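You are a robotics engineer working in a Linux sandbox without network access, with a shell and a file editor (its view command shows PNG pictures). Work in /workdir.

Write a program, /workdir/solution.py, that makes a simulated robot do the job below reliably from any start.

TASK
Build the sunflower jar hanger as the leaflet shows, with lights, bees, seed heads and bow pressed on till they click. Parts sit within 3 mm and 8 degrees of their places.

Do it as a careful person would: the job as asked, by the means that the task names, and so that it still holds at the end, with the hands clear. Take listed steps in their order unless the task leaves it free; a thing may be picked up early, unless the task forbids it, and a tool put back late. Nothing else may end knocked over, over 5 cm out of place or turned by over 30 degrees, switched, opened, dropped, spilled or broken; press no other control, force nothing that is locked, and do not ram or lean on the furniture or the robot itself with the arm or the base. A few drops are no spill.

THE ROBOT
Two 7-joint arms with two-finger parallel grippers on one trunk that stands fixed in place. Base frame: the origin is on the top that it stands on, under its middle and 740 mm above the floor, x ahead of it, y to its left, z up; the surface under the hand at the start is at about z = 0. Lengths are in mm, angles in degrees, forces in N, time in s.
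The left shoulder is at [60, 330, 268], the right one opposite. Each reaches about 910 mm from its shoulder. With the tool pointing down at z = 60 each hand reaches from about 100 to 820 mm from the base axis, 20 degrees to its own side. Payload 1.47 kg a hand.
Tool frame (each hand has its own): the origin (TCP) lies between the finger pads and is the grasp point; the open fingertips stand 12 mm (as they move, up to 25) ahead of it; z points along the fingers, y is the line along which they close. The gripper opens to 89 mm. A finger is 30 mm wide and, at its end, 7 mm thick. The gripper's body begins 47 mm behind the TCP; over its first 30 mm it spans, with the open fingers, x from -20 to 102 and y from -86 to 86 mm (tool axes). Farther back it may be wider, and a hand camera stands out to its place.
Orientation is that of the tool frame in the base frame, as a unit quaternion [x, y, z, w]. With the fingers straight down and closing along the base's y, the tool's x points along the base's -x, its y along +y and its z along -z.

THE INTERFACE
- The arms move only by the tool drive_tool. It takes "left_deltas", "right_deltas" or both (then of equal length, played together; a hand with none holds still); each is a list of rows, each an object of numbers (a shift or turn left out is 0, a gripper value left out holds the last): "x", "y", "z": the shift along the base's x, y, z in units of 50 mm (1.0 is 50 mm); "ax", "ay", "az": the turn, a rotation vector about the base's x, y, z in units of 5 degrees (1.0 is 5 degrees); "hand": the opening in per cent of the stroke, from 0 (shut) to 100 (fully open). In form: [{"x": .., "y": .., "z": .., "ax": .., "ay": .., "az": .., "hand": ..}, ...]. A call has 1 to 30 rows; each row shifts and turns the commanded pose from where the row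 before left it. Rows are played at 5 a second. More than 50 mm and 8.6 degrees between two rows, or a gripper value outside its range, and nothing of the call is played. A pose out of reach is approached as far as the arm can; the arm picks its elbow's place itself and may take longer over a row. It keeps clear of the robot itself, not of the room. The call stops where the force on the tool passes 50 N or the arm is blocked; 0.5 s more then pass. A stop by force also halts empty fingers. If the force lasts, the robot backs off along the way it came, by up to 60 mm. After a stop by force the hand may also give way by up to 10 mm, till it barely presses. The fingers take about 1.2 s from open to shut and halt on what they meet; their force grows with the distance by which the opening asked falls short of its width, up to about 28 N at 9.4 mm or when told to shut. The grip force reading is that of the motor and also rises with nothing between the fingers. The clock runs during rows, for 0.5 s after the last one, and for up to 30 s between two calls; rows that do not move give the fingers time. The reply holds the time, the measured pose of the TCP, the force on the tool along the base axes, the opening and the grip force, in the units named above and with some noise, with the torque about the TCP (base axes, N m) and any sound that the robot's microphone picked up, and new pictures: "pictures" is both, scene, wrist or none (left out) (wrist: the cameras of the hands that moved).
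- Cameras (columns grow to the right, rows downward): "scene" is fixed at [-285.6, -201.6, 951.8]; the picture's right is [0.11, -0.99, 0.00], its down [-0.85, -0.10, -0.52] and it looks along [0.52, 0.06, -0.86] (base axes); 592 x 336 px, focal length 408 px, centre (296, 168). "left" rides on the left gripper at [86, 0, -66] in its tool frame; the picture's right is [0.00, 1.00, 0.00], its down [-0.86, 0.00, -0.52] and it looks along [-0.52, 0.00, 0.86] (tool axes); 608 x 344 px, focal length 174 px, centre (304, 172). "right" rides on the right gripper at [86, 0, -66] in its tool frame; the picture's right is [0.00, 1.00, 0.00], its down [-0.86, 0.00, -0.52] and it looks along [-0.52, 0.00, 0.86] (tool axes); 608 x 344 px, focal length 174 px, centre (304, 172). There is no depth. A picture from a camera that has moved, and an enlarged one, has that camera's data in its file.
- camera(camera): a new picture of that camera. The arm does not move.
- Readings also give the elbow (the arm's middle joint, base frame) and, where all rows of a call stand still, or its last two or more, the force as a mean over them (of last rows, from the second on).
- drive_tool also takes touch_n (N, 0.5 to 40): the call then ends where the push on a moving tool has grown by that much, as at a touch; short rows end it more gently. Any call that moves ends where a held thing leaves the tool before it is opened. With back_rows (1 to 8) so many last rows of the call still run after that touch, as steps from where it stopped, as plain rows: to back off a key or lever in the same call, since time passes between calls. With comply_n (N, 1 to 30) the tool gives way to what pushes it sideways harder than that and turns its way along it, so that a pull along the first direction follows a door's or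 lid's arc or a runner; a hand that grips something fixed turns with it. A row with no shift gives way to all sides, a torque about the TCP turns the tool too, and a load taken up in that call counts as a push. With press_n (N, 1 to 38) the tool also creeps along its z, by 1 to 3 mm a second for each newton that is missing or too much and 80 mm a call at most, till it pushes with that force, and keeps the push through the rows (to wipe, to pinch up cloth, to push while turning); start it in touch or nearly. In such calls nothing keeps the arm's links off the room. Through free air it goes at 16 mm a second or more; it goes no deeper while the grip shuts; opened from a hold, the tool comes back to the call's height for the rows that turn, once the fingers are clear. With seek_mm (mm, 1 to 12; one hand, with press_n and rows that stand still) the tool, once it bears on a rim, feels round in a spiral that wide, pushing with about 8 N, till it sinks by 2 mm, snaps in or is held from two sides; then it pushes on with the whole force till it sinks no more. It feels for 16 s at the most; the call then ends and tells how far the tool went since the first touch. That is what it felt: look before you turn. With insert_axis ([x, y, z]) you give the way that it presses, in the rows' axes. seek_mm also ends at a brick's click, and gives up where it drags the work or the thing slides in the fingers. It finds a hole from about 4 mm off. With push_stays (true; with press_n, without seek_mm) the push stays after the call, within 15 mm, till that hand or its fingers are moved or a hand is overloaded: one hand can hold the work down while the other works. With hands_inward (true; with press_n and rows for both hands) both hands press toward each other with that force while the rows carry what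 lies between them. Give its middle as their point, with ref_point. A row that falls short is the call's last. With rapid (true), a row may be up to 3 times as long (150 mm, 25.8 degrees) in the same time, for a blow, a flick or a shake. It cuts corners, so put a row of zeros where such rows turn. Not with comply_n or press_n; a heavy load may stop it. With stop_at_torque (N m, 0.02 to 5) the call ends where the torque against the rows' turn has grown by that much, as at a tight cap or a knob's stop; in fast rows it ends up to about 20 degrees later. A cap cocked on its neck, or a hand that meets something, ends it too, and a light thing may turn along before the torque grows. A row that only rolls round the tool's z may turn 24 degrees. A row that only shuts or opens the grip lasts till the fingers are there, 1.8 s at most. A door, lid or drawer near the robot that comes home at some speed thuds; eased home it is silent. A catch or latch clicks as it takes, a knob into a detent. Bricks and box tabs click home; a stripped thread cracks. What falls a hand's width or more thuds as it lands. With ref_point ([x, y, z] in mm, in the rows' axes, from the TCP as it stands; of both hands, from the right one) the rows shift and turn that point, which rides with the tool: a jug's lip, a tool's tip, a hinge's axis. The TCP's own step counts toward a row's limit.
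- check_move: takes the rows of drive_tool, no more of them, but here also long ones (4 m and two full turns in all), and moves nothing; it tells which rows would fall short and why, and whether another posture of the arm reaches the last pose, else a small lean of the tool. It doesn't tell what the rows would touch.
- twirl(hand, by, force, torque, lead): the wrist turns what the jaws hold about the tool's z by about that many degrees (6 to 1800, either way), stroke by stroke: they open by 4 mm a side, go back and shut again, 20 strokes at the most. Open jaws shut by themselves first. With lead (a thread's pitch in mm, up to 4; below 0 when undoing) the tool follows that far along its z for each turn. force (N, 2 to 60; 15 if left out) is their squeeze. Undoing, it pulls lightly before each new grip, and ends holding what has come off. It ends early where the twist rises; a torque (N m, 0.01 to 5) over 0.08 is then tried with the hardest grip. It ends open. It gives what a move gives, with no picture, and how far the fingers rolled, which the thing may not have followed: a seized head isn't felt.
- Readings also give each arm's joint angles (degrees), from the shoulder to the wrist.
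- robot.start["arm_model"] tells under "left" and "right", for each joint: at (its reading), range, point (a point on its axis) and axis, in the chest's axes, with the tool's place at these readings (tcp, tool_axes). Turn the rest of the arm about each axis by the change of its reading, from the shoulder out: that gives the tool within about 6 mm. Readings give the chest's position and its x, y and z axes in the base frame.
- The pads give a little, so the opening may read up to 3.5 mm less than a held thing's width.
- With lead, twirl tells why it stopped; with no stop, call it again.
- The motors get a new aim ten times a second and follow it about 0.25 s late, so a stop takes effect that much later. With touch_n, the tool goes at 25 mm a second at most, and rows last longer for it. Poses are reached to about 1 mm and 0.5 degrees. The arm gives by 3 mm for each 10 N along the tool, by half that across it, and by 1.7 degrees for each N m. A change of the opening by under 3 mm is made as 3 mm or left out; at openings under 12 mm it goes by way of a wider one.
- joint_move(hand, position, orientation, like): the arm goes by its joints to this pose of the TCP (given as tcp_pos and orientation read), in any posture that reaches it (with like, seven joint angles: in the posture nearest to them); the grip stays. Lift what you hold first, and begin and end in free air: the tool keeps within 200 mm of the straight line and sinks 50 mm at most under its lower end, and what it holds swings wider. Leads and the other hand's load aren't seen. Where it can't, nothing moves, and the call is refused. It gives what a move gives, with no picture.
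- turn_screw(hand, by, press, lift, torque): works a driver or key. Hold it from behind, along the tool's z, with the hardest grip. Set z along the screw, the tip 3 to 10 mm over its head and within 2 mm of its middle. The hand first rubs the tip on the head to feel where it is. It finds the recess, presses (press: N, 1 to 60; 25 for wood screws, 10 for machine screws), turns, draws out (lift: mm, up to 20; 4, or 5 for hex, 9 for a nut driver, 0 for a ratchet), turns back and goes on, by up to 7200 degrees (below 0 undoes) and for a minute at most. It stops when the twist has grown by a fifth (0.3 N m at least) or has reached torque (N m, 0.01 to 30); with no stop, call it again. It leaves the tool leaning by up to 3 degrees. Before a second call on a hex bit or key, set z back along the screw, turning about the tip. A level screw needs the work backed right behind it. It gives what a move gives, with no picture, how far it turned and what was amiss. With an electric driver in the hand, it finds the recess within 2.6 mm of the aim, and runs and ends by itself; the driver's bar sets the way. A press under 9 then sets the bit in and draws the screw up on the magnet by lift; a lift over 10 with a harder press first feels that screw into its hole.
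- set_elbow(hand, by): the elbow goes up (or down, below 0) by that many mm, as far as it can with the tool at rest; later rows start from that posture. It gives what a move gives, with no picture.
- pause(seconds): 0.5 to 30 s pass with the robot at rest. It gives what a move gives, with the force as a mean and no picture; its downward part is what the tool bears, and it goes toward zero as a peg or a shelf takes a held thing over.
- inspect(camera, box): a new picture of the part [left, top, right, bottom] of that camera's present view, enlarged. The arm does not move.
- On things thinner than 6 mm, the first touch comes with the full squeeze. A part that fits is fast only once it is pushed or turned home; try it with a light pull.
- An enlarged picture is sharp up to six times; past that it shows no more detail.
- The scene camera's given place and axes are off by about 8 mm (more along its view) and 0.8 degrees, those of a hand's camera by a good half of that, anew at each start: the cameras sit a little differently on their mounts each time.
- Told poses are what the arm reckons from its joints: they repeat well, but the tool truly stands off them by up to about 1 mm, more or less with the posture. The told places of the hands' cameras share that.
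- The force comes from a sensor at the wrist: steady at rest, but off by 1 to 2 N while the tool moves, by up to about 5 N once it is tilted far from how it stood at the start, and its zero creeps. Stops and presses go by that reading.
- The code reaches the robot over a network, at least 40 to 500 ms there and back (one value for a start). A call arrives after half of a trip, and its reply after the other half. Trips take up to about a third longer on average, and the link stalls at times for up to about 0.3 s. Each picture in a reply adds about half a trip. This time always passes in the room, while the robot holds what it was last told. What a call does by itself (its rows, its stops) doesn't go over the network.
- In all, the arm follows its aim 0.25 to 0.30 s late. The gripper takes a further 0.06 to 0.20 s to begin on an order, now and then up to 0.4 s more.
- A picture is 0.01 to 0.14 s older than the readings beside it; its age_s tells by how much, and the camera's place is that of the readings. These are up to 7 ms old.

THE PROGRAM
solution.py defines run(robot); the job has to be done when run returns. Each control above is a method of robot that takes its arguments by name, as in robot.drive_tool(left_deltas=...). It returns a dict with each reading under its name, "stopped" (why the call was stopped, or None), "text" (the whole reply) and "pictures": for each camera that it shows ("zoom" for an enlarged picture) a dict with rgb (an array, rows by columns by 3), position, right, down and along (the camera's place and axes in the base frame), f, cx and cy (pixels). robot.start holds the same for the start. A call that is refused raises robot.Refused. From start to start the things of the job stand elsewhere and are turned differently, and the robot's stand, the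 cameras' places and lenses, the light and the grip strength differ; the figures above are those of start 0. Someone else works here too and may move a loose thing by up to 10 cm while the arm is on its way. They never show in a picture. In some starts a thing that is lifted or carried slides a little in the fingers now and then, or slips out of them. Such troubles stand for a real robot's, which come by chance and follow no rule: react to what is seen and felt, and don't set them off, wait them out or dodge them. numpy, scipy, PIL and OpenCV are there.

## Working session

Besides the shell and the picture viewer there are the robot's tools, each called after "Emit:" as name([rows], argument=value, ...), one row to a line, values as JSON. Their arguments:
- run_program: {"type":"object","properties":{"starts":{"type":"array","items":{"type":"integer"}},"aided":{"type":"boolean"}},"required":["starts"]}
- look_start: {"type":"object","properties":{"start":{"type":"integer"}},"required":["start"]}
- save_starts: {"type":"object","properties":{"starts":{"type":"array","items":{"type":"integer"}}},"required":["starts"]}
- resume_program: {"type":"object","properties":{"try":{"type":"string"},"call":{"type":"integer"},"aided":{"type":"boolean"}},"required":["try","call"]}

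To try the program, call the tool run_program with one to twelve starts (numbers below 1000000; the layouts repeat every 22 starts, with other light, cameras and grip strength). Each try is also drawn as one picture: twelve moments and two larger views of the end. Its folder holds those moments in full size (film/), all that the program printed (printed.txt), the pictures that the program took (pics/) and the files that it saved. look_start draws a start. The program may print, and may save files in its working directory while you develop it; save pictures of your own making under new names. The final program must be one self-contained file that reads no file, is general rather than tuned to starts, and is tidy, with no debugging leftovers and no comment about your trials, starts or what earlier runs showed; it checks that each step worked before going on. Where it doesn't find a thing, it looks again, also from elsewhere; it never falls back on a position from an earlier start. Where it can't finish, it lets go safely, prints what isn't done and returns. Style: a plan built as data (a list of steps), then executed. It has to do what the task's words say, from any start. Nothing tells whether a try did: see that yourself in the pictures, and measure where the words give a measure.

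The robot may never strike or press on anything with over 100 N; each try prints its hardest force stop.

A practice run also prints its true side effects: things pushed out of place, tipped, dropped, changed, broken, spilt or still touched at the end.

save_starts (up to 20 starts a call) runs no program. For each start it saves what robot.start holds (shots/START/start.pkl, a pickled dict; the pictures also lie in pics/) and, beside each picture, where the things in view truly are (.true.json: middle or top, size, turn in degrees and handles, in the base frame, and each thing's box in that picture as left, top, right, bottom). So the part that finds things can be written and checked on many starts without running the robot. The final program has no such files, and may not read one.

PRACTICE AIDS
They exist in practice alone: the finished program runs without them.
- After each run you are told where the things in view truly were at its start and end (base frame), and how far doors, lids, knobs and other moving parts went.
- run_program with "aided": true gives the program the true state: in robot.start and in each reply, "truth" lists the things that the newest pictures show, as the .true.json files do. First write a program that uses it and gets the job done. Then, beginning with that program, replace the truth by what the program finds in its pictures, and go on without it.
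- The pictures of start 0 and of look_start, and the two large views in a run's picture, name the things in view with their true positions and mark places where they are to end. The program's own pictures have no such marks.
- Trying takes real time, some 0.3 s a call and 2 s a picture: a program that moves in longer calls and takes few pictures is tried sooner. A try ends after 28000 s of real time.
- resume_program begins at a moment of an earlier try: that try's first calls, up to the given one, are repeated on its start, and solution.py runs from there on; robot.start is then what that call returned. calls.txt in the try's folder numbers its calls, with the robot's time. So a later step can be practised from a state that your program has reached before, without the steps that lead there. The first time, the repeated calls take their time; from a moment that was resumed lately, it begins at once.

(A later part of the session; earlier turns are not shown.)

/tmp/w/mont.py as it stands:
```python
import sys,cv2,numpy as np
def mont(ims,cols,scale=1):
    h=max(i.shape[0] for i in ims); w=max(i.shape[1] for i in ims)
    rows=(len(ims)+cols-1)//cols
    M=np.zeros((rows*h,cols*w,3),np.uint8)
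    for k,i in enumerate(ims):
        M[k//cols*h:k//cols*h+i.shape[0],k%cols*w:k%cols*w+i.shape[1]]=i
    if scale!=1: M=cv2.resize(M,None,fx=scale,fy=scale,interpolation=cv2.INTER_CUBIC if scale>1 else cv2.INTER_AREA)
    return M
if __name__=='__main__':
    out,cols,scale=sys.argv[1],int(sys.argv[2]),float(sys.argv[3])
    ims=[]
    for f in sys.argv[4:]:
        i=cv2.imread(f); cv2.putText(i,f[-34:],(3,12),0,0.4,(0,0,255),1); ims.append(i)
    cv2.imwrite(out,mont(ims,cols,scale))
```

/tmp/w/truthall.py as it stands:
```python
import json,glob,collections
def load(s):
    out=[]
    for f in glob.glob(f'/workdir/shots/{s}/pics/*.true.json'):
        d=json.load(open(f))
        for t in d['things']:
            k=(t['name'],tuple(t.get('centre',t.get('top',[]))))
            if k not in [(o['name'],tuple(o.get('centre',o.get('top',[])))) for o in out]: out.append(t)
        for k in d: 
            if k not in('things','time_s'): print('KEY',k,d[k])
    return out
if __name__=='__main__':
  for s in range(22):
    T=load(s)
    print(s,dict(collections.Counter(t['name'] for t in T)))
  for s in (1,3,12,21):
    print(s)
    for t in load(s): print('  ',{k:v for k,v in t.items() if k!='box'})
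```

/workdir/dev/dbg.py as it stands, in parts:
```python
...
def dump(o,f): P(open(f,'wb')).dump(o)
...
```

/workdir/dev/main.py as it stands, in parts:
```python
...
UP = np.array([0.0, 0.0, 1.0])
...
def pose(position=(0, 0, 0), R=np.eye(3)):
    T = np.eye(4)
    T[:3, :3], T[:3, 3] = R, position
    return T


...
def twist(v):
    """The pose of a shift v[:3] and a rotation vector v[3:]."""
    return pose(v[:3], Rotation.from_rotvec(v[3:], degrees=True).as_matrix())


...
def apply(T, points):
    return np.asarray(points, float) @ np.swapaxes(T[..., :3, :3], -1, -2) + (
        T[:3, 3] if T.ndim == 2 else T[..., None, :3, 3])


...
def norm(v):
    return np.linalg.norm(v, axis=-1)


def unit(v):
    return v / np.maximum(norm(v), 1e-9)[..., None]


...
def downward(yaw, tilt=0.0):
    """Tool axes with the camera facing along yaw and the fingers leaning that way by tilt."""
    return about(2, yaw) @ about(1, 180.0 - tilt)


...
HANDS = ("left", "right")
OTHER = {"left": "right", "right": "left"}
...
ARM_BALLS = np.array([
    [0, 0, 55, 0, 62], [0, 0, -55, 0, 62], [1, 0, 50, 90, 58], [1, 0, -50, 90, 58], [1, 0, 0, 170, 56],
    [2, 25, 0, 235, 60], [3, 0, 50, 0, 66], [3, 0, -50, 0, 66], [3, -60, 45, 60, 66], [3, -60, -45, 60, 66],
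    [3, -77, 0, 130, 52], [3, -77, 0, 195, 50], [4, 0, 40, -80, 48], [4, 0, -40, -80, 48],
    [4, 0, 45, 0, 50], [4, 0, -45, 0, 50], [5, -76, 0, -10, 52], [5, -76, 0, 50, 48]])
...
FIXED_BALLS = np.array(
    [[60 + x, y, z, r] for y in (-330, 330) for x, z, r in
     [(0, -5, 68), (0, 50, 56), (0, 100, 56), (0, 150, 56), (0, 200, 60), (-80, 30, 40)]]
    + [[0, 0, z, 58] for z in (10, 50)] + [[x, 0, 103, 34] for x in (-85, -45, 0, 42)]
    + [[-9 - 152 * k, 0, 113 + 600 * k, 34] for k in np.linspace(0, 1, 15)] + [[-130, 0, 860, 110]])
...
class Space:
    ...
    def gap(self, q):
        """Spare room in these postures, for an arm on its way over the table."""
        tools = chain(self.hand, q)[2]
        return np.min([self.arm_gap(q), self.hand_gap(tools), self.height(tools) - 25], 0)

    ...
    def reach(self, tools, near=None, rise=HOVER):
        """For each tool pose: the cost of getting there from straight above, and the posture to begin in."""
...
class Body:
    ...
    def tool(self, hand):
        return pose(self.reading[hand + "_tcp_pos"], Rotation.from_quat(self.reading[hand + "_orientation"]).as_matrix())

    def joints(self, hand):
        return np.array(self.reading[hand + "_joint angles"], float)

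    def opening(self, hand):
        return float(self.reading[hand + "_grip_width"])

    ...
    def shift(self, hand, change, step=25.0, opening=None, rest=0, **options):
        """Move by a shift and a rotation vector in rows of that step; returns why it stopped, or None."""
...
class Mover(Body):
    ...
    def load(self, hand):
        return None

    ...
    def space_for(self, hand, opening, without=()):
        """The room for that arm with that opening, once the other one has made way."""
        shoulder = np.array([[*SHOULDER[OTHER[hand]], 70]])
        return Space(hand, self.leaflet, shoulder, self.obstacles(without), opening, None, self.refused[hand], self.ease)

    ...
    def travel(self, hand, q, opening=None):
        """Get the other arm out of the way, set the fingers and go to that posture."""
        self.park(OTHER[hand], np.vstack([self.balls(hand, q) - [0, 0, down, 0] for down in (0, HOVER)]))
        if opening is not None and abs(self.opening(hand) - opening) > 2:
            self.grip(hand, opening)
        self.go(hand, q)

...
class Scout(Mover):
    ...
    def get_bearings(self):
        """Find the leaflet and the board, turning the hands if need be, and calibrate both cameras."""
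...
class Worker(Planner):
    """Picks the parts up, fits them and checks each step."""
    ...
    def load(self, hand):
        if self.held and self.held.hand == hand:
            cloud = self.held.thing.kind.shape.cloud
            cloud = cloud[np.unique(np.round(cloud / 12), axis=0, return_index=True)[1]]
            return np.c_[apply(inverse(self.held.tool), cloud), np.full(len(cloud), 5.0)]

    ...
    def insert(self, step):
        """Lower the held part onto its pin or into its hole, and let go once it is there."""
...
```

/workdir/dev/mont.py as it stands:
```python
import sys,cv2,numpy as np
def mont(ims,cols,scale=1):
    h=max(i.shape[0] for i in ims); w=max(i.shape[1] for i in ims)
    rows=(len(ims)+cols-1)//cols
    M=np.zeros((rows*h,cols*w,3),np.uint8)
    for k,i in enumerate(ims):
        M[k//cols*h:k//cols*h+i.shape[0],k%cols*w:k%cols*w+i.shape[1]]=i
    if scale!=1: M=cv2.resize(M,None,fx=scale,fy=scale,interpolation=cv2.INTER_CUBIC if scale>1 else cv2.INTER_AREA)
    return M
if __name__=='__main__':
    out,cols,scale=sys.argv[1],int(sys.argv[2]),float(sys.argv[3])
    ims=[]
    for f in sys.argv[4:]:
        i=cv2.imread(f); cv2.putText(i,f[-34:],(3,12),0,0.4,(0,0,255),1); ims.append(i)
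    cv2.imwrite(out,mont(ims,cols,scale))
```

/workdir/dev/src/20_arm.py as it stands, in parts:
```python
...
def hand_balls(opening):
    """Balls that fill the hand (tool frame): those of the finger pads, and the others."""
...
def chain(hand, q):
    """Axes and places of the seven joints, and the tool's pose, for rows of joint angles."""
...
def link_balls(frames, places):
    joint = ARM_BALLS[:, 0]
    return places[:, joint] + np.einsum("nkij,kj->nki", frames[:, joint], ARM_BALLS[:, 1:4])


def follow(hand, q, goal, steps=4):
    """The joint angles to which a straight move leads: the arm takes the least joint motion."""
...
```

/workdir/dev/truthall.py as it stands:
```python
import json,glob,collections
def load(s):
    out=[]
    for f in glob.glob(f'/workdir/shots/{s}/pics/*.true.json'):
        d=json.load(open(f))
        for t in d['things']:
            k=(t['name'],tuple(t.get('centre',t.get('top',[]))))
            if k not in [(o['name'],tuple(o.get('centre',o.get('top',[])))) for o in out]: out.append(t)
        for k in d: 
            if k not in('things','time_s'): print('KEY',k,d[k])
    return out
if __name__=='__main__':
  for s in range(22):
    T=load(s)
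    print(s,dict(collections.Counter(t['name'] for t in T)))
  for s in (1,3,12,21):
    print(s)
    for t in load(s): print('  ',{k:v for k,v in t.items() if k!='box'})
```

```bash
cd /workdir/dev; cat > t_ref.py <<'E'
from kit import *
import re,ast
def parse(pattern):
    A=[];Rf=[]
    for f in sorted(glob.glob(pattern)):
        cur={h:None for h in HANDS}; w={h:88 for h in HANDS}
        for l in open(f):
            m=re.match(r"REFUSED joint_move (\{.*?\})",l)
            if m:
                d=ast.literal_eval(m[1]); h=d['hand']
                if cur[h] is not None: Rf.append(dict(hand=h,q=np.array(d['like']),frm=cur[h],other=cur[OTHER[h]],w=w[h],f=f))
                continue
            m=re.match(r"(\d+) \S+ (joint_move|drive_tool) \{'(hand': '|)(left|right).* q (\[.*?\]) F .* w (\S+)",l)
            if m:
                h=m[4]; q=np.array(ast.literal_eval(m[5])); w[h]=float(m[6])
                A.append(dict(hand=h,q=q,frm=cur[h],other=cur[OTHER[h]],w=w[h],f=f,kind=m[2],n=int(m[1]))); cur[h]=q
    return A,Rf
def allballs(hand,q,w):
    frames,places,tools=chain(hand,q); pads,rest=hand_balls(w); small=np.vstack([rest,pads[::5]])
    return np.vstack([np.c_[link_balls(frames,places)[0],ARM_BALLS[:,4]],np.c_[apply(tools[0],small[:,:3]),small[:,3]]])
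def pair(a,b):
    d=norm(a[:,None,:3]-b[:,:3])-a[:,3:]-b[:,3]; i,j=np.unravel_index(d.argmin(),d.shape); return d[i,j],i,j
def gaps(r):
    B=allballs(r['hand'],r['q'],r['w']); own=slice(6,12) if r['hand']=='left' else slice(0,6); oth=slice(0,6) if r['hand']=='left' else slice(6,12)
    g=dict(ownbase=pair(B[5:],FIXED_BALLS[own]),othbase=pair(B[5:],FIXED_BALLS[oth]),pole=pair(B[5:],FIXED_BALLS[12:]),self=pair(B[12:],B[:5]))
    if r['other'] is not None: g['other']=pair(B[5:],allballs(OTHER[r['hand']],r['other'],60))
    return g
if __name__=='__main__':
    A,Rf=parse('/workdir/runs/02[46]_start*/log.txt'); print(len(A),len(Rf))
    seen=set()
    for r in Rf:
        d=np.abs(r['q']-r['frm']).max()
        if d<9:
            g=gaps(r); k=min(g,key=lambda k:g[k][0]); g0=gaps(dict(r,q=r['frm']))
            key=(r['f'],k,g[k][1:])
            if key in seen: continue
            seen.add(key); print(r['f'][14:25],r['hand'][0],'d%.0f'%d,k,'%.0f (from %.0f)'%(g[k][0],g0[k][0]),'ball',g[k][1]+(12 if k=='self' else 5),g[k][2],r['q'].round().astype(int).tolist())
    for kind in('joint_move','drive_tool'):
        G=[gaps(a) for a in A if a['kind']==kind]
        for k in ('ownbase','othbase','pole','self','other'):
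            v=np.sort([g[k][0] for g in G if k in g]); print(kind,k,v[[0,3,10,30,100]].round())
E
python3 t_ref.py
```

```text
9819 187
026_start0/ l d8 othbase 16 (from 37) ball 40 2 [30, 38, 52, 113, -14, 27, 132]
026_start0/ l d6 othbase 19 (from 23) ball 32 4 [33, 38, 51, 110, -13, 36, 125]
026_start10 r d8 self 17 (from 49) ball 17 0 [-57, -45, 60, 162, -133, -56, 42]
026_start11 r d7 self 14 (from 32) ball 17 0 [-68, -45, 59, 162, -133, -56, 24]
026_start12 l d4 othbase 10 (from 65) ball 20 3 [46, 63, 56, 69, -43, 60, 150]
026_start18 r d7 othbase 20 (from 27) ball 40 2 [61, 61, 26, 49, 2, 87, 68]
026_start18 r d6 othbase 20 (from 26) ball 30 4 [61, 66, 35, 42, -10, 94, 69]
026_start7/ r d6 ownbase 11 (from 29) ball 20 3 [-14, 16, -37, 155, -150, -57, -4]
026_start7/ r d6 self 10 (from 22) ball 37 0 [-117, 59, 88, 154, 152, -56, 83]
joint_move ownbase [ 15.  19.  25.  51. 108.]
joint_move othbase [15. 17. 18. 26. 85.]
joint_move pole [11. 19. 28. 42. 74.]
joint_move self [ 6. 10. 15. 32. 71.]
joint_move other [10. 23. 26. 38. 55.]
drive_tool ownbase [ 9. 15. 23. 25. 45.]
drive_tool othbase [11. 12. 15. 16. 17.]
drive_tool pole [ 9.  9. 11. 15. 26.]
drive_tool self [-1.  7.  9. 13. 25.]
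drive_tool other [ 7. 18. 22. 25. 31.]
```

```bash
cd /workdir; cat > solution.py <<'E'
import sys; sys.path.insert(0,'/workdir/dev')
from kit import *
def run(robot):
    import time
    t=time.time()
    r=robot.check_move(left_deltas=[{'z':-0.04}]*20); print({k:v for k,v in r.items() if k!='truth'},time.time()-t)
    r=robot.drive_tool(left_deltas=[{'z':-0.1}]*4); print(r['text'][:900])
    for row in ({'x':-0.1},{'y':-0.1},{'y':0.1},{'x':0.02,'z':-0.04},{'ay':0.3},{'az':0.5},{'az':-0.5}):
        r=robot.check_move(left_deltas=[row]*20); print(row,r['text'][:400])
    print([k for k in dir(robot) if k[0]!='_'])
E
```

```text
(no output)
```

Emit:
resume_program(try="026_start12", call=125, aided=true)

```text
start 12: the program ran to its end; ended at 144 s after 9 calls; force stops 0; side effects: none; picture: runs/027_start12/film.png
truly, at the start (base frame, mm): jar shaped board middle [253.0, -134.0, 27.0], turned 179.0 degrees; wooden leaf middle [466.0, -345.0, 5.0], turned 83.0 degrees; wooden leaf middle [177.0, -367.0, 5.0], turned 53.0 degrees; wooden leaf middle [497.0, -731.0, 5.0], turned 6.0 degrees; large orange petal ring middle [391.0, -584.0, 6.0], turned -63.0 degrees; large yellow petal ring middle [552.0, -531.0, 6.0], turned -3.0 degrees; small orange petal ring middle [367.0, -374.0, 6.0], turned 17.0 degrees; small yellow petal ring middle [484.0, -433.0, 6.0], turned 85.0 degrees; raffia band middle [390.0, 10.0, 6.0], turned -88.0 degrees; welcome plate middle [568.0, 95.0, 5.0], turned 157.0 degrees; peg light middle [550.0, 299.0, 6.0], turned 35.0 degrees; peg light middle [253.0, 310.0, 6.0], turned 150.0 degrees; peg light middle [436.0, 232.0, 6.0], turned -177.0 degrees; peg light middle [223.0, 48.0, 6.0], turned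 165.0 degrees; peg light middle [497.0, -116.0, 6.0], turned 132.0 degrees; resin bee middle [479.0, 207.0, 7.0], turned -161.0 degrees
truly, at the end (base frame, mm): jar shaped board middle [253.0, -134.0, 27.0], turned 179.0 degrees; wooden leaf middle [175.0, -197.0, 17.0], turned -160.0 degrees; wooden leaf middle [177.0, -367.0, 5.0], turned 53.0 degrees; wooden leaf middle [497.0, -731.0, 5.0], turned 6.0 degrees; large orange petal ring middle [391.0, -584.0, 6.0], turned -63.0 degrees; large yellow petal ring middle [552.0, -531.0, 6.0], turned -3.0 degrees; small yellow petal ring middle [484.0, -433.0, 6.0], turned 85.0 degrees; raffia band middle [390.0, 10.0, 6.0], turned -88.0 degrees; welcome plate middle [568.0, 95.0, 5.0], turned 157.0 degrees; peg light middle [550.0, 299.0, 6.0], turned 35.0 degrees; peg light middle [436.0, 232.0, 6.0], turned -177.0 degrees; peg light middle [223.0, 48.0, 6.0], turned 165.0 degrees; peg light middle [497.0, -116.0, 6.0], turned 132.0 degrees; resin bee middle [479.0, 207.0, 7.0], turned -161.0 degrees; resin bee middle [613.0, 237.0, 7.0], turned 126.0 degrees; resin bee middle [462.0, 98.0, 7.0], turned -89.0 degrees
{'stopped': None, 'text': 'every row is in reach', 'every row is in reach': '', 'pictures': {}} 0.20017766952514648
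t: 142.9
left_tcp_pos: [178.2, -365.7, 58.1]
left_orientation: [0.872, 0.43, -0.209, 0.103]
left_wrist_force: [-0.2, -0.6, 0.5]
left_torque: [0.1, -0.04, -0.02]
left_grip_width: 37.5
left_grip_force: 0.0
left_joint angles: [62.0, 49.1, 18.8, 83.0, 13.7, 34.3, 114.8]
left_elbow: [164.0, 98.0, 422.0]
left hand out of reach, approached as far as the arm can: row 1 (row 1: the arm would meet the robot's body; short by 5.0 mm and 0.0 degrees)
right_tcp_pos: [-285.3, -529.3, 507.5]
right_orientation: [0.865, 0.501, 0.001, 0.0]
right_wrist_force: [0.5, 0.5, 0.5]
right_torque: [-0.07, 0.09, -0.01]
right_grip_width: 63.6
right_grip_force: 0.0
right_joint angles: [-141.5, -4.9, -7.6, 74.8, -0.7, 110.1, 150.4]
right_elbow: [35.0, -341.1, 564.0]
left joints allow a turn about the tool's z of: [120.0, 0.0]
chest position: [-0.1, -0.1, 267.9]
chest axes: [[1.0, 0.0, 0.0], [0.0, 1.0, 0.0], [0.0, 0.0, 1
{'x': -0.1} left hand would fall short: row 1, 2, 3, 4, 5, 6, 7, 8, 9, 10, 11, 12, 13, 14, 15, 16, 17, 18, 19, 20 (row 1: the arm would meet the robot's body; short by 5.0 mm and 0.0 degrees; no clear posture reaches the last pose from here)
{'y': -0.1} left hand would fall short: row 19, 20 (row 19: the arm is stretched; short by 4.0 mm and 0.0 degrees; no clear posture reaches the last pose from here; it does with the tool turned by [-28.0, -2.0, 10.0] degrees about the base axes)
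{'y': 0.1} left hand would fall short: row 5, 6, 7, 8, 9, 10, 11, 12, 13, 14, 15, 16, 17, 18, 19, 20 (row 5: the arm would meet the robot's body; short by 5.0 mm and 0.0 degrees; another posture of the arm reaches the last pose)
{'x': 0.02, 'z': -0.04} every row is in reach
{'ay': 0.3} every row is in reach
{'az': 0.5} every row is in reach
{'az': -0.5} every row is in reach
['Refused', 'start']
```

```bash
cd /workdir/dev; python3 - <<'E'
from t_ref import *
q=np.array([62.4,49.0,18.3,83.1,14.3,34.1,114.6])
r=dict(hand='left',q=q,w=37.5,other=np.array([-144.3,-5.2,-5.1,75.3,-0.6,109.9,150.3]))
print(gaps(r))
B=allballs('left',q,37.5); d=norm(B[:,None,:3]-FIXED_BALLS[:,:3])-B[:,3:]-FIXED_BALLS[:,3]
for k in np.argsort(d.ravel())[:8]:
    i,j=np.unravel_index(k,d.shape); print(i,B[i].round(),j,FIXED_BALLS[j],d[i,j].round())
E
cd ../runs; ls 026_start12/pics | tail -3; ls 026_start12/film | tr '\n' ' '
```

```text
{'ownbase': (np.float64(161.079008205898), np.int64(0), np.int64(4)), 'othbase': (np.float64(16.59212920327961), np.int64(15), np.int64(2)), 'pole': (np.float64(117.93594596930905), np.int64(2), np.int64(12)), 'self': (np.float64(275.0094117065578), np.int64(0), np.int64(4)), 'other': (np.float64(41.77326889295304), np.int64(10), np.int64(1))}
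0 [109. 355. 268.  62.] 10 [ 60. 330. 200.  60.] -35.0
1 [ 11. 305. 268.  62.] 10 [ 60. 330. 200.  60.] -35.0
1 [ 11. 305. 268.  62.] 9 [ 60. 330. 150.  56.] 12.0
0 [109. 355. 268.  62.] 9 [ 60. 330. 150.  56.] 12.0
20 [ 146. -314.  101.   15.] 2 [  60. -330.  100.   56.] 17.0
19 [ 155. -327.   91.   17.] 2 [  60. -330.  100.   56.] 22.0
20 [ 146. -314.  101.   15.] 3 [  60. -330.  150.   56.] 30.0
20 [ 146. -314.  101.   15.] 1 [  60. -330.   50.   56.] 30.0
271_left.png
272_zoom.json
272_zoom.png
00_0s.png 01_17s.png 02_38s.png 03_59s.png 04_86s.png 05_104s.png 06_124s.png 07_147s.png 08_173s.png 09_218s.png 10_256s.png 11_288s.png 
```

View /workdir/runs/027_start12/film.png

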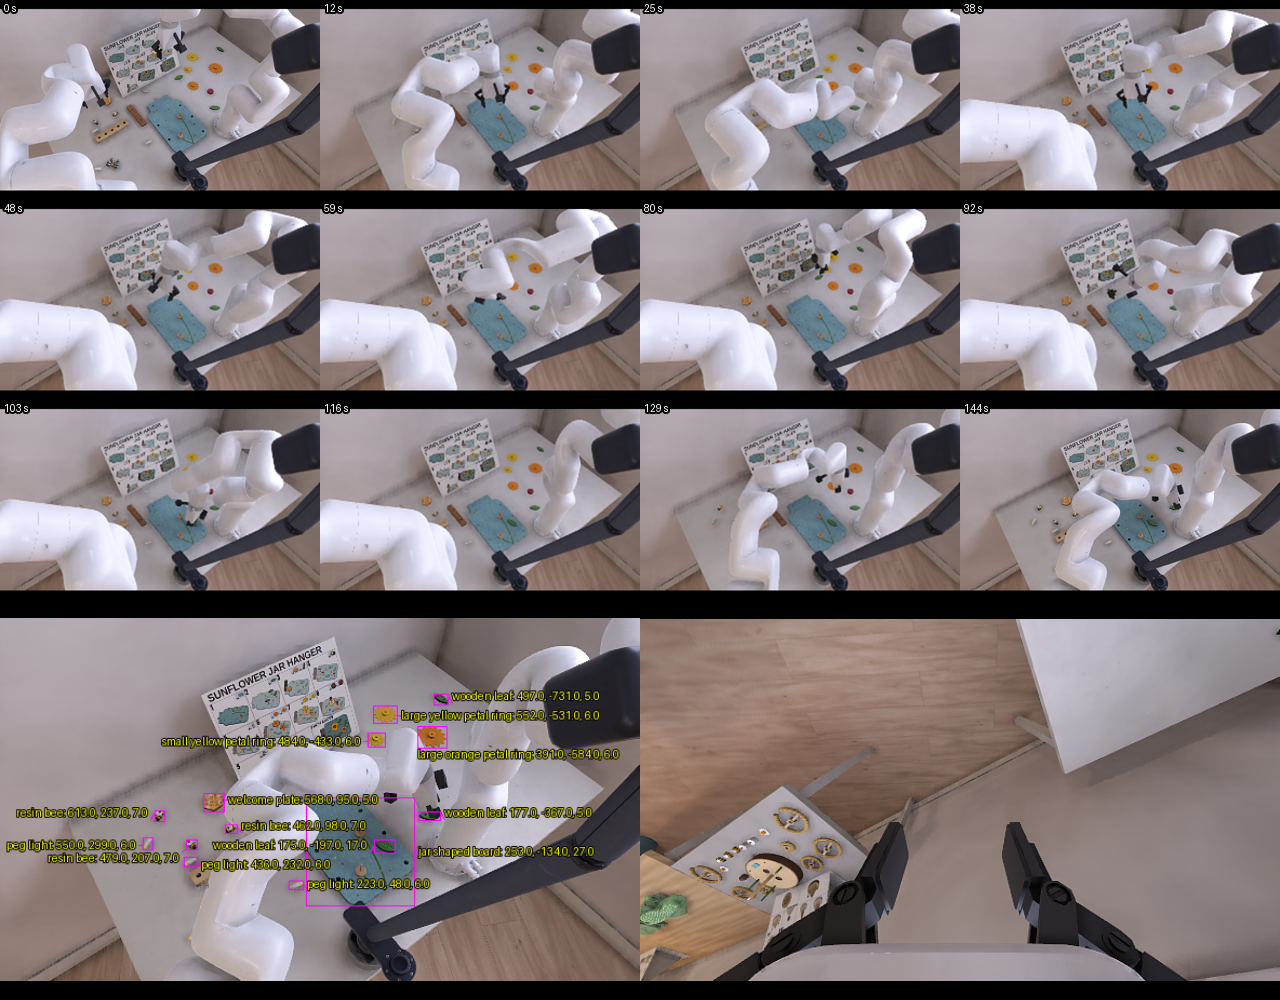

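```bash
cd /workdir; cat > solution.py <<'E'
import sys; sys.path.insert(0,'/workdir/dev')
from kit import *
from t_ref import gaps
import re
def run(robot):
    w=Worker(robot); w.get_bearings(); rng=np.random.default_rng(int(abs(w.board.pose[0,3])*1000)); out=[]; t0=time.time(); n=0
    while time.time()-t0<600:
      for hand in HANDS:
        for rep in range(8):
            c=[np.array([60,-330.]),np.array([60,330.]),np.array([0,0.])][rng.choice(3,p=[.42,.42,.16])]
            width=rng.choice([0,25,40,64,88]); sp=w.space_for(hand,width); tools=[]
            for _ in range(40):
                a=np.radians(rng.uniform(-130,130)); r=rng.uniform(110,290)
                tools.append(pose([*(c+r*np.array([np.cos(a),np.sin(a)])),rng.uniform(95,150)],downward(rng.uniform(0,360),rng.uniform(-45,35))))
            cost,Q=sp.reach(np.array(tools),None,0); ok=[q for q,k in zip(Q,cost) if np.isfinite(k) and 22<min(g[0] for g in gaps(dict(hand=hand,q=q,w=width,other=None)).values())<60 and sp.gap(q[None])[0]>5]
            if not ok: continue
            try: w.travel(hand,ok[0],width)
            except Trouble as e: continue
            w.shift(hand,[0,0,0.1],rest=2)
            q0=w.joints(hand); T=w.tool(hand); op=w.opening(hand)
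            for k in range(10):
                d=unit(unit(np.r_[c-T[:2,3],0])*rng.uniform(0.2,1.5)+rng.normal(0,0.6,3)-UP*0.5)*4
                turn=rng.normal(0,0.5,3)*(k%2)
                row=dict(zip(('x','y','z','ax','ay','az'),np.r_[d/50,turn/5].tolist()))
                txt=robot.check_move(**{hand+'_deltas':[row]*30})['text']
                out.append(dict(hand=hand,q=q0,T=T,w=op,other=w.joints(OTHER[hand]),d=np.r_[d,turn],text=txt))
            pickle.dump(out,open('probe.pkl','wb'))
    print(len(out))
E
```

```text
(no output)
```

Emit:
run_program(starts=[9,16], aided=true)

```text
start 9: the program ran to its end; ended at 965 s after 1236 calls; force stops 0; side effects: none; picture: runs/028_start9/film.png
truly, at the start (base frame, mm): jar shaped board middle [384.0, -215.0, 27.0], turned -81.0 degrees; wooden leaf middle [167.0, -199.0, 5.0], turned 89.0 degrees; wooden leaf middle [298.0, -611.0, 5.0], turned 147.0 degrees; wooden leaf middle [518.0, -537.0, 5.0], turned -19.0 degrees; large orange petal ring middle [251.0, -755.0, 6.0], turned 25.0 degrees; large yellow petal ring middle [222.0, -482.0, 6.0], turned -67.0 degrees; small orange petal ring middle [623.0, -672.0, 6.0], turned 179.0 degrees; small yellow petal ring middle [602.0, -492.0, 6.0], turned -175.0 degrees; raffia band middle [289.0, 21.0, 6.0], turned -97.0 degrees; welcome plate middle [299.0, 93.0, 5.0], turned 5.0 degrees; peg light middle [182.0, 102.0, 6.0], turned -137.0 degrees; peg light middle [229.0, 139.0, 6.0], turned -145.0 degrees; peg light middle [287.0, 323.0, 6.0], turned -134.0 degrees; peg light middle [218.0, -102.0, 6.0], turned 135.0 degrees; peg light middle [419.0, 31.0, 6.0], turned 40.0 degrees; resin bee middle [552.0, 88.0, 7.0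], turned 60.0 degrees
truly, at the end (base frame, mm): jar shaped board middle [384.0, -215.0, 27.0], turned -81.0 degrees; wooden leaf middle [167.0, -199.0, 5.0], turned 89.0 degrees; wooden leaf middle [298.0, -611.0, 5.0], turned 147.0 degrees; wooden leaf middle [518.0, -537.0, 5.0], turned -19.0 degrees; large yellow petal ring middle [222.0, -482.0, 6.0], turned -67.0 degrees; small yellow petal ring middle [602.0, -492.0, 6.0], turned -175.0 degrees; raffia band middle [193.0, 14.0, 6.0], turned -97.0 degrees; welcome plate middle [299.0, 93.0, 5.0], turned 5.0 degrees; peg light middle [182.0, 102.0, 6.0], turned -137.0 degrees; peg light middle [229.0, 139.0, 6.0], turned -145.0 degrees; peg light middle [287.0, 323.0, 6.0], turned -134.0 degrees; peg light middle [218.0, -102.0, 6.0], turned 135.0 degrees; peg light middle [419.0, 31.0, 6.0], turned 40.0 degrees; resin bee middle [552.0, 88.0, 7.0], turned 60.0 degrees; red seed head middle [390.0, -457.0, 6.0], turned 84.0 degrees; brown seed head middle [495.0, -683.0, 6.0], turned -54.0 degrees
760

start 16: the program ran to its end; ended at 1190 s after 1438 calls; force stops 0; side effects: none; picture: runs/028_start16/film.png
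truly, at the start (base frame, mm): jar shaped board middle [321.0, -202.0, 27.0], turned 88.0 degrees; wooden leaf middle [180.0, -511.0, 5.0], turned 86.0 degrees; wooden leaf middle [478.0, -305.0, 5.0], turned -163.0 degrees; wooden leaf middle [289.0, -428.0, 5.0], turned -4.0 degrees; large orange petal ring middle [305.0, -525.0, 6.0], turned -93.0 degrees; large yellow petal ring middle [414.0, -478.0, 6.0], turned 96.0 degrees; small orange petal ring middle [489.0, -710.0, 6.0], turned 121.0 degrees; small yellow petal ring middle [600.0, -476.0, 6.0], turned -16.0 degrees; raffia band middle [323.0, 30.0, 6.0], turned 85.0 degrees; welcome plate middle [581.0, 260.0, 5.0], turned -115.0 degrees; peg light middle [192.0, 105.0, 6.0], turned 163.0 degrees; peg light middle [479.0, 78.0, 6.0], turned 110.0 degrees; peg light middle [435.0, 62.0, 6.0], turned -176.0 degrees; peg light middle [224.0, 267.0, 6.0], turned 144.0 degrees; peg light middle [491.0, -129.0, 6.0], turned 27.0 degrees; resin bee middle [458.0, 335.0, 7.0], turned 125.0 degrees
truly, at the end (base frame, mm): jar shaped board middle [321.0, -202.0, 27.0], turned 88.0 degrees; wooden leaf middle [478.0, -305.0, 5.0], turned -163.0 degrees; large orange petal ring middle [305.0, -525.0, 6.0], turned -93.0 degrees; large yellow petal ring middle [414.0, -478.0, 6.0], turned 96.0 degrees; small orange petal ring middle [489.0, -710.0, 6.0], turned 121.0 degrees; small yellow petal ring middle [600.0, -476.0, 6.0], turned -16.0 degrees; raffia band middle [323.0, 30.0, 6.0], turned 85.0 degrees; welcome plate middle [581.0, 260.0, 5.0], turned -115.0 degrees; peg light middle [152.0, 144.0, 6.0], turned 143.0 degrees; peg light middle [479.0, 78.0, 6.0], turned 110.0 degrees; peg light middle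 [435.0, 62.0, 6.0], turned -176.0 degrees; peg light middle [224.0, 267.0, 6.0], turned 144.0 degrees; peg light middle [491.0, -129.0, 6.0], turned 27.0 degrees; resin bee middle [458.0, 335.0, 7.0], turned 125.0 degrees; resin bee middle [492.0, 230.0, 7.0], turned -33.0 degrees; resin bee middle [285.0, 196.0, 7.0], turned -15.0 degrees
880
```

```bash
cd /workdir/dev; cat > t_probe.py <<'E'
from t_ref import *
from collections import Counter
def data():
    P=sum((pickle.load(open(f,'rb')) for f in sorted(glob.glob('/workdir/runs/028_start*/probe.pkl'))),[]); out=[]
    for p in P:
        m=re.search(r'\(row (\d+): ([^;]*);',p['text']); k=int(m[1]) if m else 31; p['why']=m[2] if m else 'none'
        q=p['q']; T=p['T'].copy(); Q=[q]
        for i in range(min(k,30)):
            T=pose(T[:3,3]+p['d'][:3],twist(p['d'])[:3,:3]@T[:3,:3]); q=follow(p['hand'],q,T,1)[0]; Q.append(q)
        p['Q']=np.array(Q); p['k']=k; out.append(p)
    return out
if __name__=='__main__':
    P=data(); pickle.dump(P,open('probe_all.pkl','wb')); print(Counter(p['why'] for p in P))
    S={}
    for p in P:
        if 'meet' in p['why'] or 'itself' in p['why']:
            g=gaps(dict(p,q=(p['Q'][-1]+p['Q'][-2])/2)); k=min(g,key=lambda k:g[k][0]); b=g[k][1]+(12 if k=='self' else 5)
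            S.setdefault((p['why'][-12:],k,'link' if b<18 else 'finger' if b<24 or b>=40 else 'body' if b<37 else 'cam'),[]).append(g[k][0])
    for k,v in sorted(S.items()): print(k,len(v),np.percentile(v,[0,10,50,90,100]).round())
E
python3 t_probe.py
```

```text
Counter({'none': 666, "the arm would meet the robot's body": 655, 'the arm would meet the other arm': 232, 'joint 2, 4 at its end (1 is at the shoulder)': 56, 'the arm is stretched': 18, 'joint 4, 7 at its end (1 is at the shoulder)': 6, 'joint 1, 4 at its end (1 is at the shoulder)': 3, 'joint 4 at its end (1 is at the shoulder)': 3, 'joint 5, 6 at its end (1 is at the shoulder)': 1})
('he other arm', 'othbase', 'body') 33 [-1.  2.  6.  9. 11.]
('he other arm', 'othbase', 'cam') 29 [-5. -5. -1.  4.  5.]
('he other arm', 'othbase', 'finger') 9 [1. 1. 3. 6. 7.]
('he other arm', 'other', 'body') 18 [-14. -11.  -1.   6.  16.]
('he other arm', 'other', 'cam') 28 [-10.  -8.   2.  13.  15.]
('he other arm', 'other', 'finger') 5 [ 1.  1.  2. 13. 15.]
('he other arm', 'other', 'link') 98 [-30. -16.  -3.   7.  15.]
('he other arm', 'pole', 'link') 12 [-61. -21. -13.  -1.   2.]
("robot's body", 'othbase', 'body') 68 [-2.  2.  8. 16. 26.]
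("robot's body", 'othbase', 'cam') 25 [-0.  0. 11. 23. 29.]
("robot's body", 'othbase', 'finger') 74 [-1.  4. 12. 23. 39.]
("robot's body", 'other', 'body') 5 [-2. -1.  6.  8.  8.]
("robot's body", 'other', 'cam') 9 [-2.  4.  9. 19. 29.]
("robot's body", 'other', 'link') 22 [-22.  -6.   3.  12.  21.]
("robot's body", 'ownbase', 'body') 20 [-4. -1.  2. 12. 20.]
("robot's body", 'ownbase', 'cam') 49 [-8. -6.  2. 12. 29.]
("robot's body", 'ownbase', 'finger') 19 [-3.  3. 10. 16. 33.]
("robot's body", 'ownbase', 'link') 2 [-37. -36. -32. -28. -27.]
("robot's body", 'pole', 'body') 43 [-44. -39. -18. -10.  -7.]
("robot's body", 'pole', 'cam') 20 [-34. -27. -18. -12.  -3.]
("robot's body", 'pole', 'finger') 34 [-35. -29. -16.  -4.   0.]
("robot's body", 'pole', 'link') 73 [-72. -46. -29.  -2.  20.]
("robot's body", 'self', 'body') 27 [-41. -36.  -6.   6.  16.]
("robot's body", 'self', 'cam') 36 [-35. -26.  -3.   9.  14.]
("robot's body", 'self', 'finger') 3 [-29. -27. -20. -19. -19.]
("robot's body", 'self', 'link') 126 [-60. -31. -10.   6.  19.]
```

```bash
cd /workdir/dev; python3 - <<'E'
from t_ref import *
P=pickle.load(open('probe_all.pkl','rb'))
import matplotlib
E
python3 - <<'E'
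import sys; sys.path.insert(0,'/workdir/dev')
from t_ref import *
P=pickle.load(open('/workdir/dev/probe_all.pkl','rb'))
for mode in ('real','open'):
  S={}
  for p in P:
    if 'body' in p['why']:
        g=gaps(dict(p,q=(p['Q'][-1]+p['Q'][-2])/2,w=p['w'] if mode=='real' else 88.8)); k=min(g,key=lambda k:g[k][0]); b=g[k][1]+(12 if k=='self' else 5)
        if 'base' in k: S.setdefault(('link' if b<18 else 'finger' if b<24 or b>=40 else 'body' if b<37 else 'cam',int(p['w']//22)),[]).append(g[k][0])
  print(mode)
  for k,v in sorted(S.items()): print('  ',k,len(v),np.percentile(v,[0,25,50,75,100]).round())
E
```

```text
real
   ('body', 0) 9 [ 1.  3.  5.  9. 19.]
   ('body', 1) 43 [ 2.  6.  9. 12. 26.]
   ('body', 2) 6 [-4.  4.  8. 10. 12.]
   ('body', 3) 3 [ 1.  2.  4.  9. 14.]
   ('body', 4) 27 [-3.  0.  2.  9. 24.]
   ('cam', 0) 9 [-8. -5.  0.  3.  6.]
   ('cam', 1) 35 [-8.  1.  6. 12. 29.]
   ('cam', 2) 17 [-7. -3.  5. 11. 29.]
   ('cam', 4) 13 [-5.  2.  3.  8. 12.]
   ('finger', 0) 16 [ 5.  7. 13. 17. 22.]
   ('finger', 1) 31 [ 1.  6. 11. 19. 39.]
   ('finger', 2) 14 [ 3.  6.  9. 13. 15.]
   ('finger', 3) 3 [ 6.  8. 10. 11. 12.]
   ('finger', 4) 29 [-3.  6. 14. 21. 33.]
   ('link', 1) 2 [-37. -35. -32. -30. -27.]
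open
   ('body', 0) 11 [-33. -28. -11.   6.  35.]
   ('body', 1) 57 [-33. -20. -13.  -8.  12.]
   ('body', 2) 7 [-18.  -3.  -2.  -2.  -1.]
   ('body', 3) 3 [ 1.  2.  4.  9. 14.]
   ('body', 4) 27 [-4. -0.  2.  9. 24.]
   ('cam', 0) 9 [-8. -5.  0.  3.  6.]
   ('cam', 1) 24 [-8.  0.  3.  8. 15.]
   ('cam', 2) 15 [-7. -3.  1. 10. 12.]
   ('cam', 4) 13 [-5.  2.  3.  8. 12.]
   ('finger', 0) 16 [-30. -25.  -7.   6.  35.]
   ('finger', 1) 55 [-21. -13.   2.  11.  40.]
   ('finger', 2) 22 [-13.  -5.  -2.  10.  28.]
   ('finger', 3) 3 [ 6.  8.  9. 11. 12.]
   ('finger', 4) 30 [-4.  5. 14. 21. 33.]
   ('link', 1) 2 [-37. -35. -32. -30. -27.]Traceback (most recent call last):
  File "<stdin>", line 3, in <module>
ModuleNotFoundError: No module named 'matplotlib'
```

```bash
cd /workdir/dev; python3 - <<'E'
from t_ref import *
P=pickle.load(open('probe_all.pkl','rb'))
free=[];hit=[]
for p in P:
    bad='meet' in p['why']; Q=p['Q']
    for q in Q[:-1][::-1][:12:2]:
        B=allballs(p['hand'],q,p['w']); free.append(B[18:])
    if 'body' in p['why']: hit.append(allballs(p['hand'],Q[-1],p['w'])[18:])
F=np.vstack(free); rows=[]
for cy in (-330,330,0):
    ims=[]
    for z in (5,25,50,75,100,125,150,175,200):
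        im=np.zeros((300,300,3),np.uint8); cx=60 if cy else 0
        s=F[(np.abs(F[:,2]-z)<F[:,3])&(norm(F[:,:2]-[cx,cy])<220)]
        for b in s: cv2.circle(im,(int(150-(b[1]-cy)),int(150-(b[0]-cx))),int(np.sqrt(b[3]**2-(b[2]-z)**2)),(200,200,200),-1)
        for b in FIXED_BALLS:
            if abs(b[2]-z)<b[3]: cv2.circle(im,(int(150-(b[1]-cy)),int(150-(b[0]-cx))),int(np.sqrt(b[3]**2-(b[2]-z)**2)),(0,0,255),1)
        cv2.putText(im,f'y{cy} z{z}',(2,12),0,0.5,(0,255,0),1); ims.append(im[20:260,30:270] if 0 else im)
    rows.append(np.hstack(ims))
cv2.imwrite('../v/carve.png',cv2.resize(np.vstack(rows),None,fx=0.7,fy=0.7,interpolation=cv2.INTER_AREA))
E
```

```text
(no output)
```

View /workdir/v/carve.png

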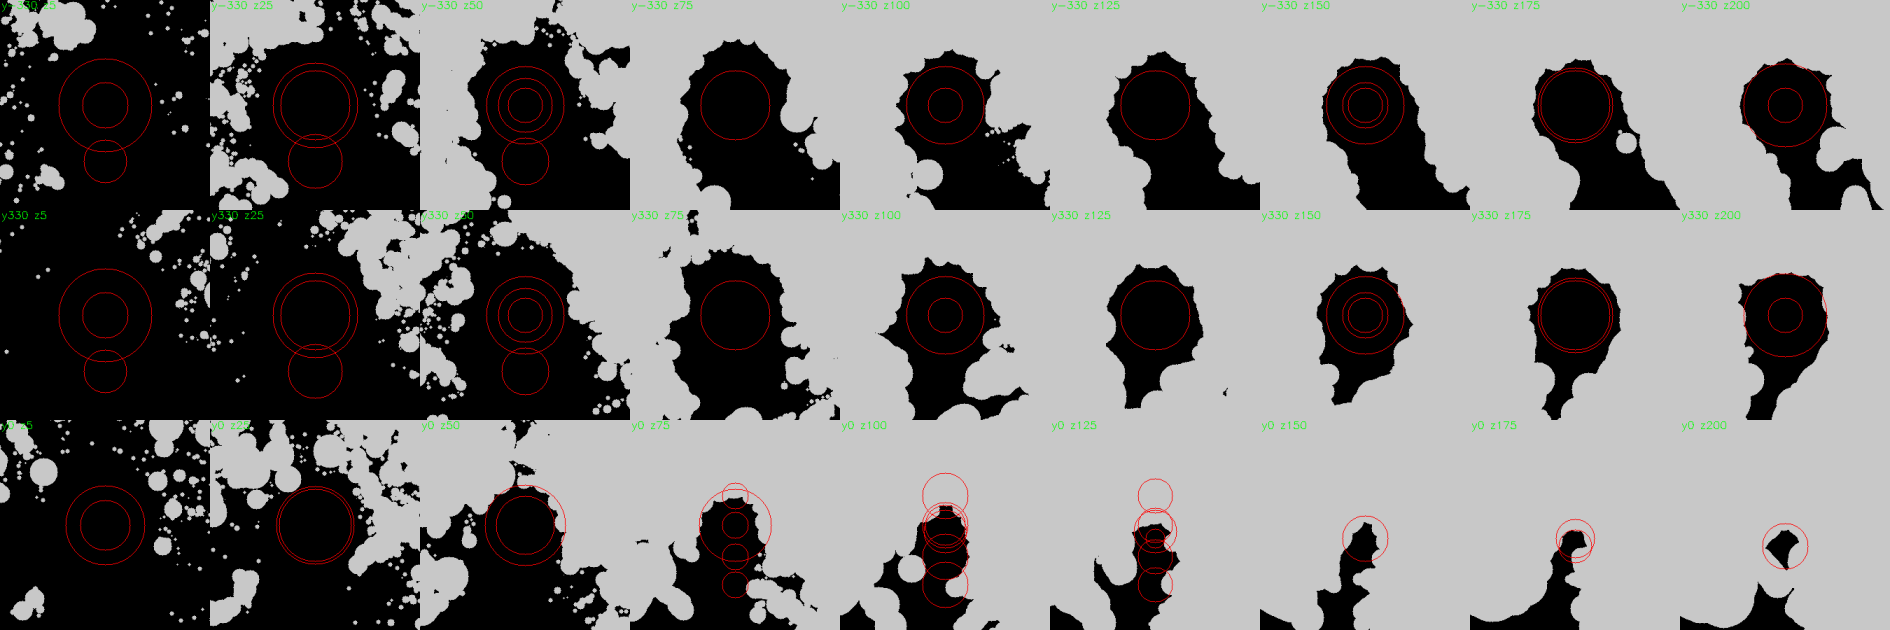

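```bash
cd /workdir/dev; cat > t_probe2.py <<'E'
from t_ref import *
from scipy.optimize import least_squares
P=pickle.load(open('probe_all.pkl','rb'))
H=[];Fr=[];why=[]
def rel(B):
    out=[]
    for cy in(-330,330): out.append(B-[60,cy,0,0])
    return min(out,key=lambda b:norm(b[:,:2]).min())
for p in P:
    Q=p['Q']
    if 'body' in p['why'] and len(Q)>2:
        q=(Q[-1]+Q[-2])/2; g=gaps(dict(p,q=q))
        if min(g['self'][0],g['pole'][0]+12)>20 and min(g['ownbase'][0],g['othbase'][0])<45: H.append(rel(allballs(p['hand'],q,p['w'])[12:]))
    if len(Q)>2: Fr.append(rel(allballs(p['hand'],Q[-2],p['w'])[12:]))
H=np.array(H);Fr=np.array(Fr); print(len(H),len(Fr))
grp=np.array([0]*6+[1,1,2,3,4,4]*2+[5]*4+[6,7,7,8,9,9]+[10]*(H.shape[1]-28))
print(H.shape, len(grp))
def gap(B,base,dr): return (norm(B[:,:,None,:3]-base[:,:3])-(B[:,:,3]+dr[grp])[:,:,None]-base[:,3]).min((1,2))
def mk(x): return np.array([[a,0,z,r] for a,z,r in x[:18].reshape(6,3)])
x0=np.r_[[0,0,68, 35,40,58, 20,85,58, 8,125,58, 0,160,56, 0,200,58],np.zeros(11)]
for reg in (10,0.7):
    f=lambda x:np.r_[gap(H,mk(x),x[18:]),np.minimum(gap(Fr,mk(x),x[18:]),0),0.1*(x[:18]-x0[:18]),reg*x[18:]*(3 if reg>5 else 1)]
    r=least_squares(f,x0,loss='soft_l1',f_scale=2); x=r.x
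    print(mk(x).round().tolist(),x[18:].round(1)); print('hit',np.percentile(gap(H,mk(x),x[18:]),[0,5,25,50,75,95,98,100]).round(1),'free',np.sort(gap(Fr,mk(x),x[18:]))[:12].round())
E
python3 t_probe2.py
```

```text
236 1640
(236, 34, 4) 34
[[-2.0, 0.0, 3.0, 68.0], [19.0, 0.0, 57.0, 67.0], [7.0, 0.0, 57.0, 68.0], [7.0, 0.0, 139.0, 59.0], [-16.0, 0.0, 119.0, 62.0], [3.0, 0.0, 143.0, 54.0]] [-0.   0.  -0.2  0.   0.   0.   0.  -0.   0.  -0.   3.5]
hit [-10.2  -4.7  -0.9   1.4   3.9   7.6  13.9  25.2] free [-30. -20. -19. -13. -10. -10. -10.  -9.  -9.  -9.  -8.  -7.]
[[-3.0, 0.0, 3.0, 69.0], [25.0, 0.0, 59.0, 60.0], [12.0, 0.0, 63.0, 67.0], [9.0, 0.0, 141.0, 58.0], [-14.0, 0.0, 126.0, 64.0], [-1.0, 0.0, 188.0, 61.0]] [-66.8   1.1  -2.8   3.7   1.6   0.2  -0.5   0.   -2.1   0.    6.1]
hit [-8.3 -3.6 -1.1  1.   3.1  6.7  8.2 11.5] free [-13.  -6.  -6.  -5.  -5.  -5.  -4.  -4.  -4.  -4.  -4.  -4.]
```

```bash
cd /workdir/runs; sed -n '/STEP light 5/,$p' 026_start1/trace.txt | sed -E 's/ cpu[0-9]+//; s/, /,/g' | cut -c1-190 | head -16; echo; sed -n '/STEP light 3/,$p' 026_start4/trace.txt | sed -E 's/ cpu[0-9]+//; s/, /,/g' | cut -c1-190 | head -16
```

```text
[739 1036s] STEP light 5 real 980
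[739 1036s]  plan light 5 light@[524.3,231.2,6.2] y-34.4 l89.0 left c6.2 tilt0 open 25 -> [514.0,178.0]
[745 1044s]   stock [524.0,231.0] 61.55 found ['light@[523.7,230.7,6.2] y-34.5 l89.0 T[524.0,230.0,6.0] y59.0 tilt89 z[-2.0,14.0]'] unk 0 known 9
[751 1055s]   picked w 12.2
[755 1058s]   stock [514.0,161.0] 120 found [] unk 0 known 8
[757 1064s]   lower F 2 left -0.2 off [-0.1,0.3] F [0.1,0.3,0.4]
[760 1068s]  plan light 5 light@[514.1,160.5,6.2] y-90.0 l89.0 left c5.3 tilt0 open 25 -> [514.0,178.0]
[765 1074s]   stock [514.0,161.0] 61.55 found ['light@[513.8,160.8,6.2] y-90.2 l89.0 T[514.0,161.0,6.0] y4.0 tilt89 z[-2.0,14.0]'] unk 0 known 9
[771 1084s]   picked w 12.2
[775 1086s]   stock [514.0,161.0] 120 found [] unk 0 known 8
[777 1093s]   lower F 2 left -0.0 off [0.4,-0.1] F [0.2,0.3,0.3]
[780 1097s]  plan light 5 light@[514.1,160.5,6.2] y-90.0 l89.0 left c5.3 tilt0 open 25 -> [514.0,178.0]
[785 1102s]   stock [514.0,161.0] 61.55 found ['light@[514.1,160.1,6.2] y-90.0 l89.0 T[514.0,161.0,6.0] y4.0 tilt89 z[-2.0,14.0]'] unk 0 known 9
[791 1113s]   picked w 12.2
[795 1115s]   stock [514.0,161.0] 120 found [] unk 0 known 8
[797 1121s]   lower F 2 left -0.0 off [-0.4,0.7] F [0.2,0.4,0.1]

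[577 841s] STEP light 3 real 852
[577 841s]  plan light 3 light@[309.7,72.6,6.2] y33.4 l89.0 right c5.8 tilt0 open 25 -> [272.0,158.0]
[583 851s]   stock [310.0,73.0] 61.55 found ['light@[352.9,32.4,6.2] y75.2 l89.0 T[353.0,34.0,6.0] y-19.0 tilt89 z[-2.0,14.0]','light@[309.3,71.8,6.2] y33.5 l89.0 T[310.0,73.0,6.0] y127.0 ti
[589 862s]   picked w 12.4
[593 866s]   stock [286.0,150.0] 120 found [] unk 0 known 9
[595 872s]   lower F 2 left -0.3 off [-0.3,0.1] F [-0.1,0.4,0.3]
[598 877s]  plan light 3 light@[285.9,149.9,6.2] y-30.0 l89.0 right c5.0 tilt0 open 25 -> [272.0,158.0]
[603 883s]   stock [286.0,150.0] 61.55 found ['light@[285.9,149.6,6.2] y-29.5 l89.0 T[286.0,150.0,6.0] y64.0 tilt89 z[-2.0,14.0]'] unk 0 known 10
[609 894s]   picked w 12.4
[613 897s]   stock [286.0,150.0] 120 found [] unk 0 known 9
[615 904s]   lower F 2 left -0.0 off [-0.3,-0.0] F [0.3,0.3,0.3]
[618 908s]  plan light 3 light@[285.9,149.9,6.2] y-30.0 l89.0 right c5.0 tilt0 open 25 -> [272.0,158.0]
[623 915s]   stock [286.0,150.0] 61.55 found ['light@[285.6,149.6,6.2] y-30.4 l89.0 T[286.0,150.0,6.0] y63.0 tilt89 z[-2.0,14.0]'] unk 0 known 10
[629 926s]   picked w 12.4
[633 928s]   stock [286.0,150.0] 120 found [] unk 0 known 9
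[635 935s]   lower F 2 left 0.3 off [-0.5,-0.4] F [0.4,0.6,0.4]
```

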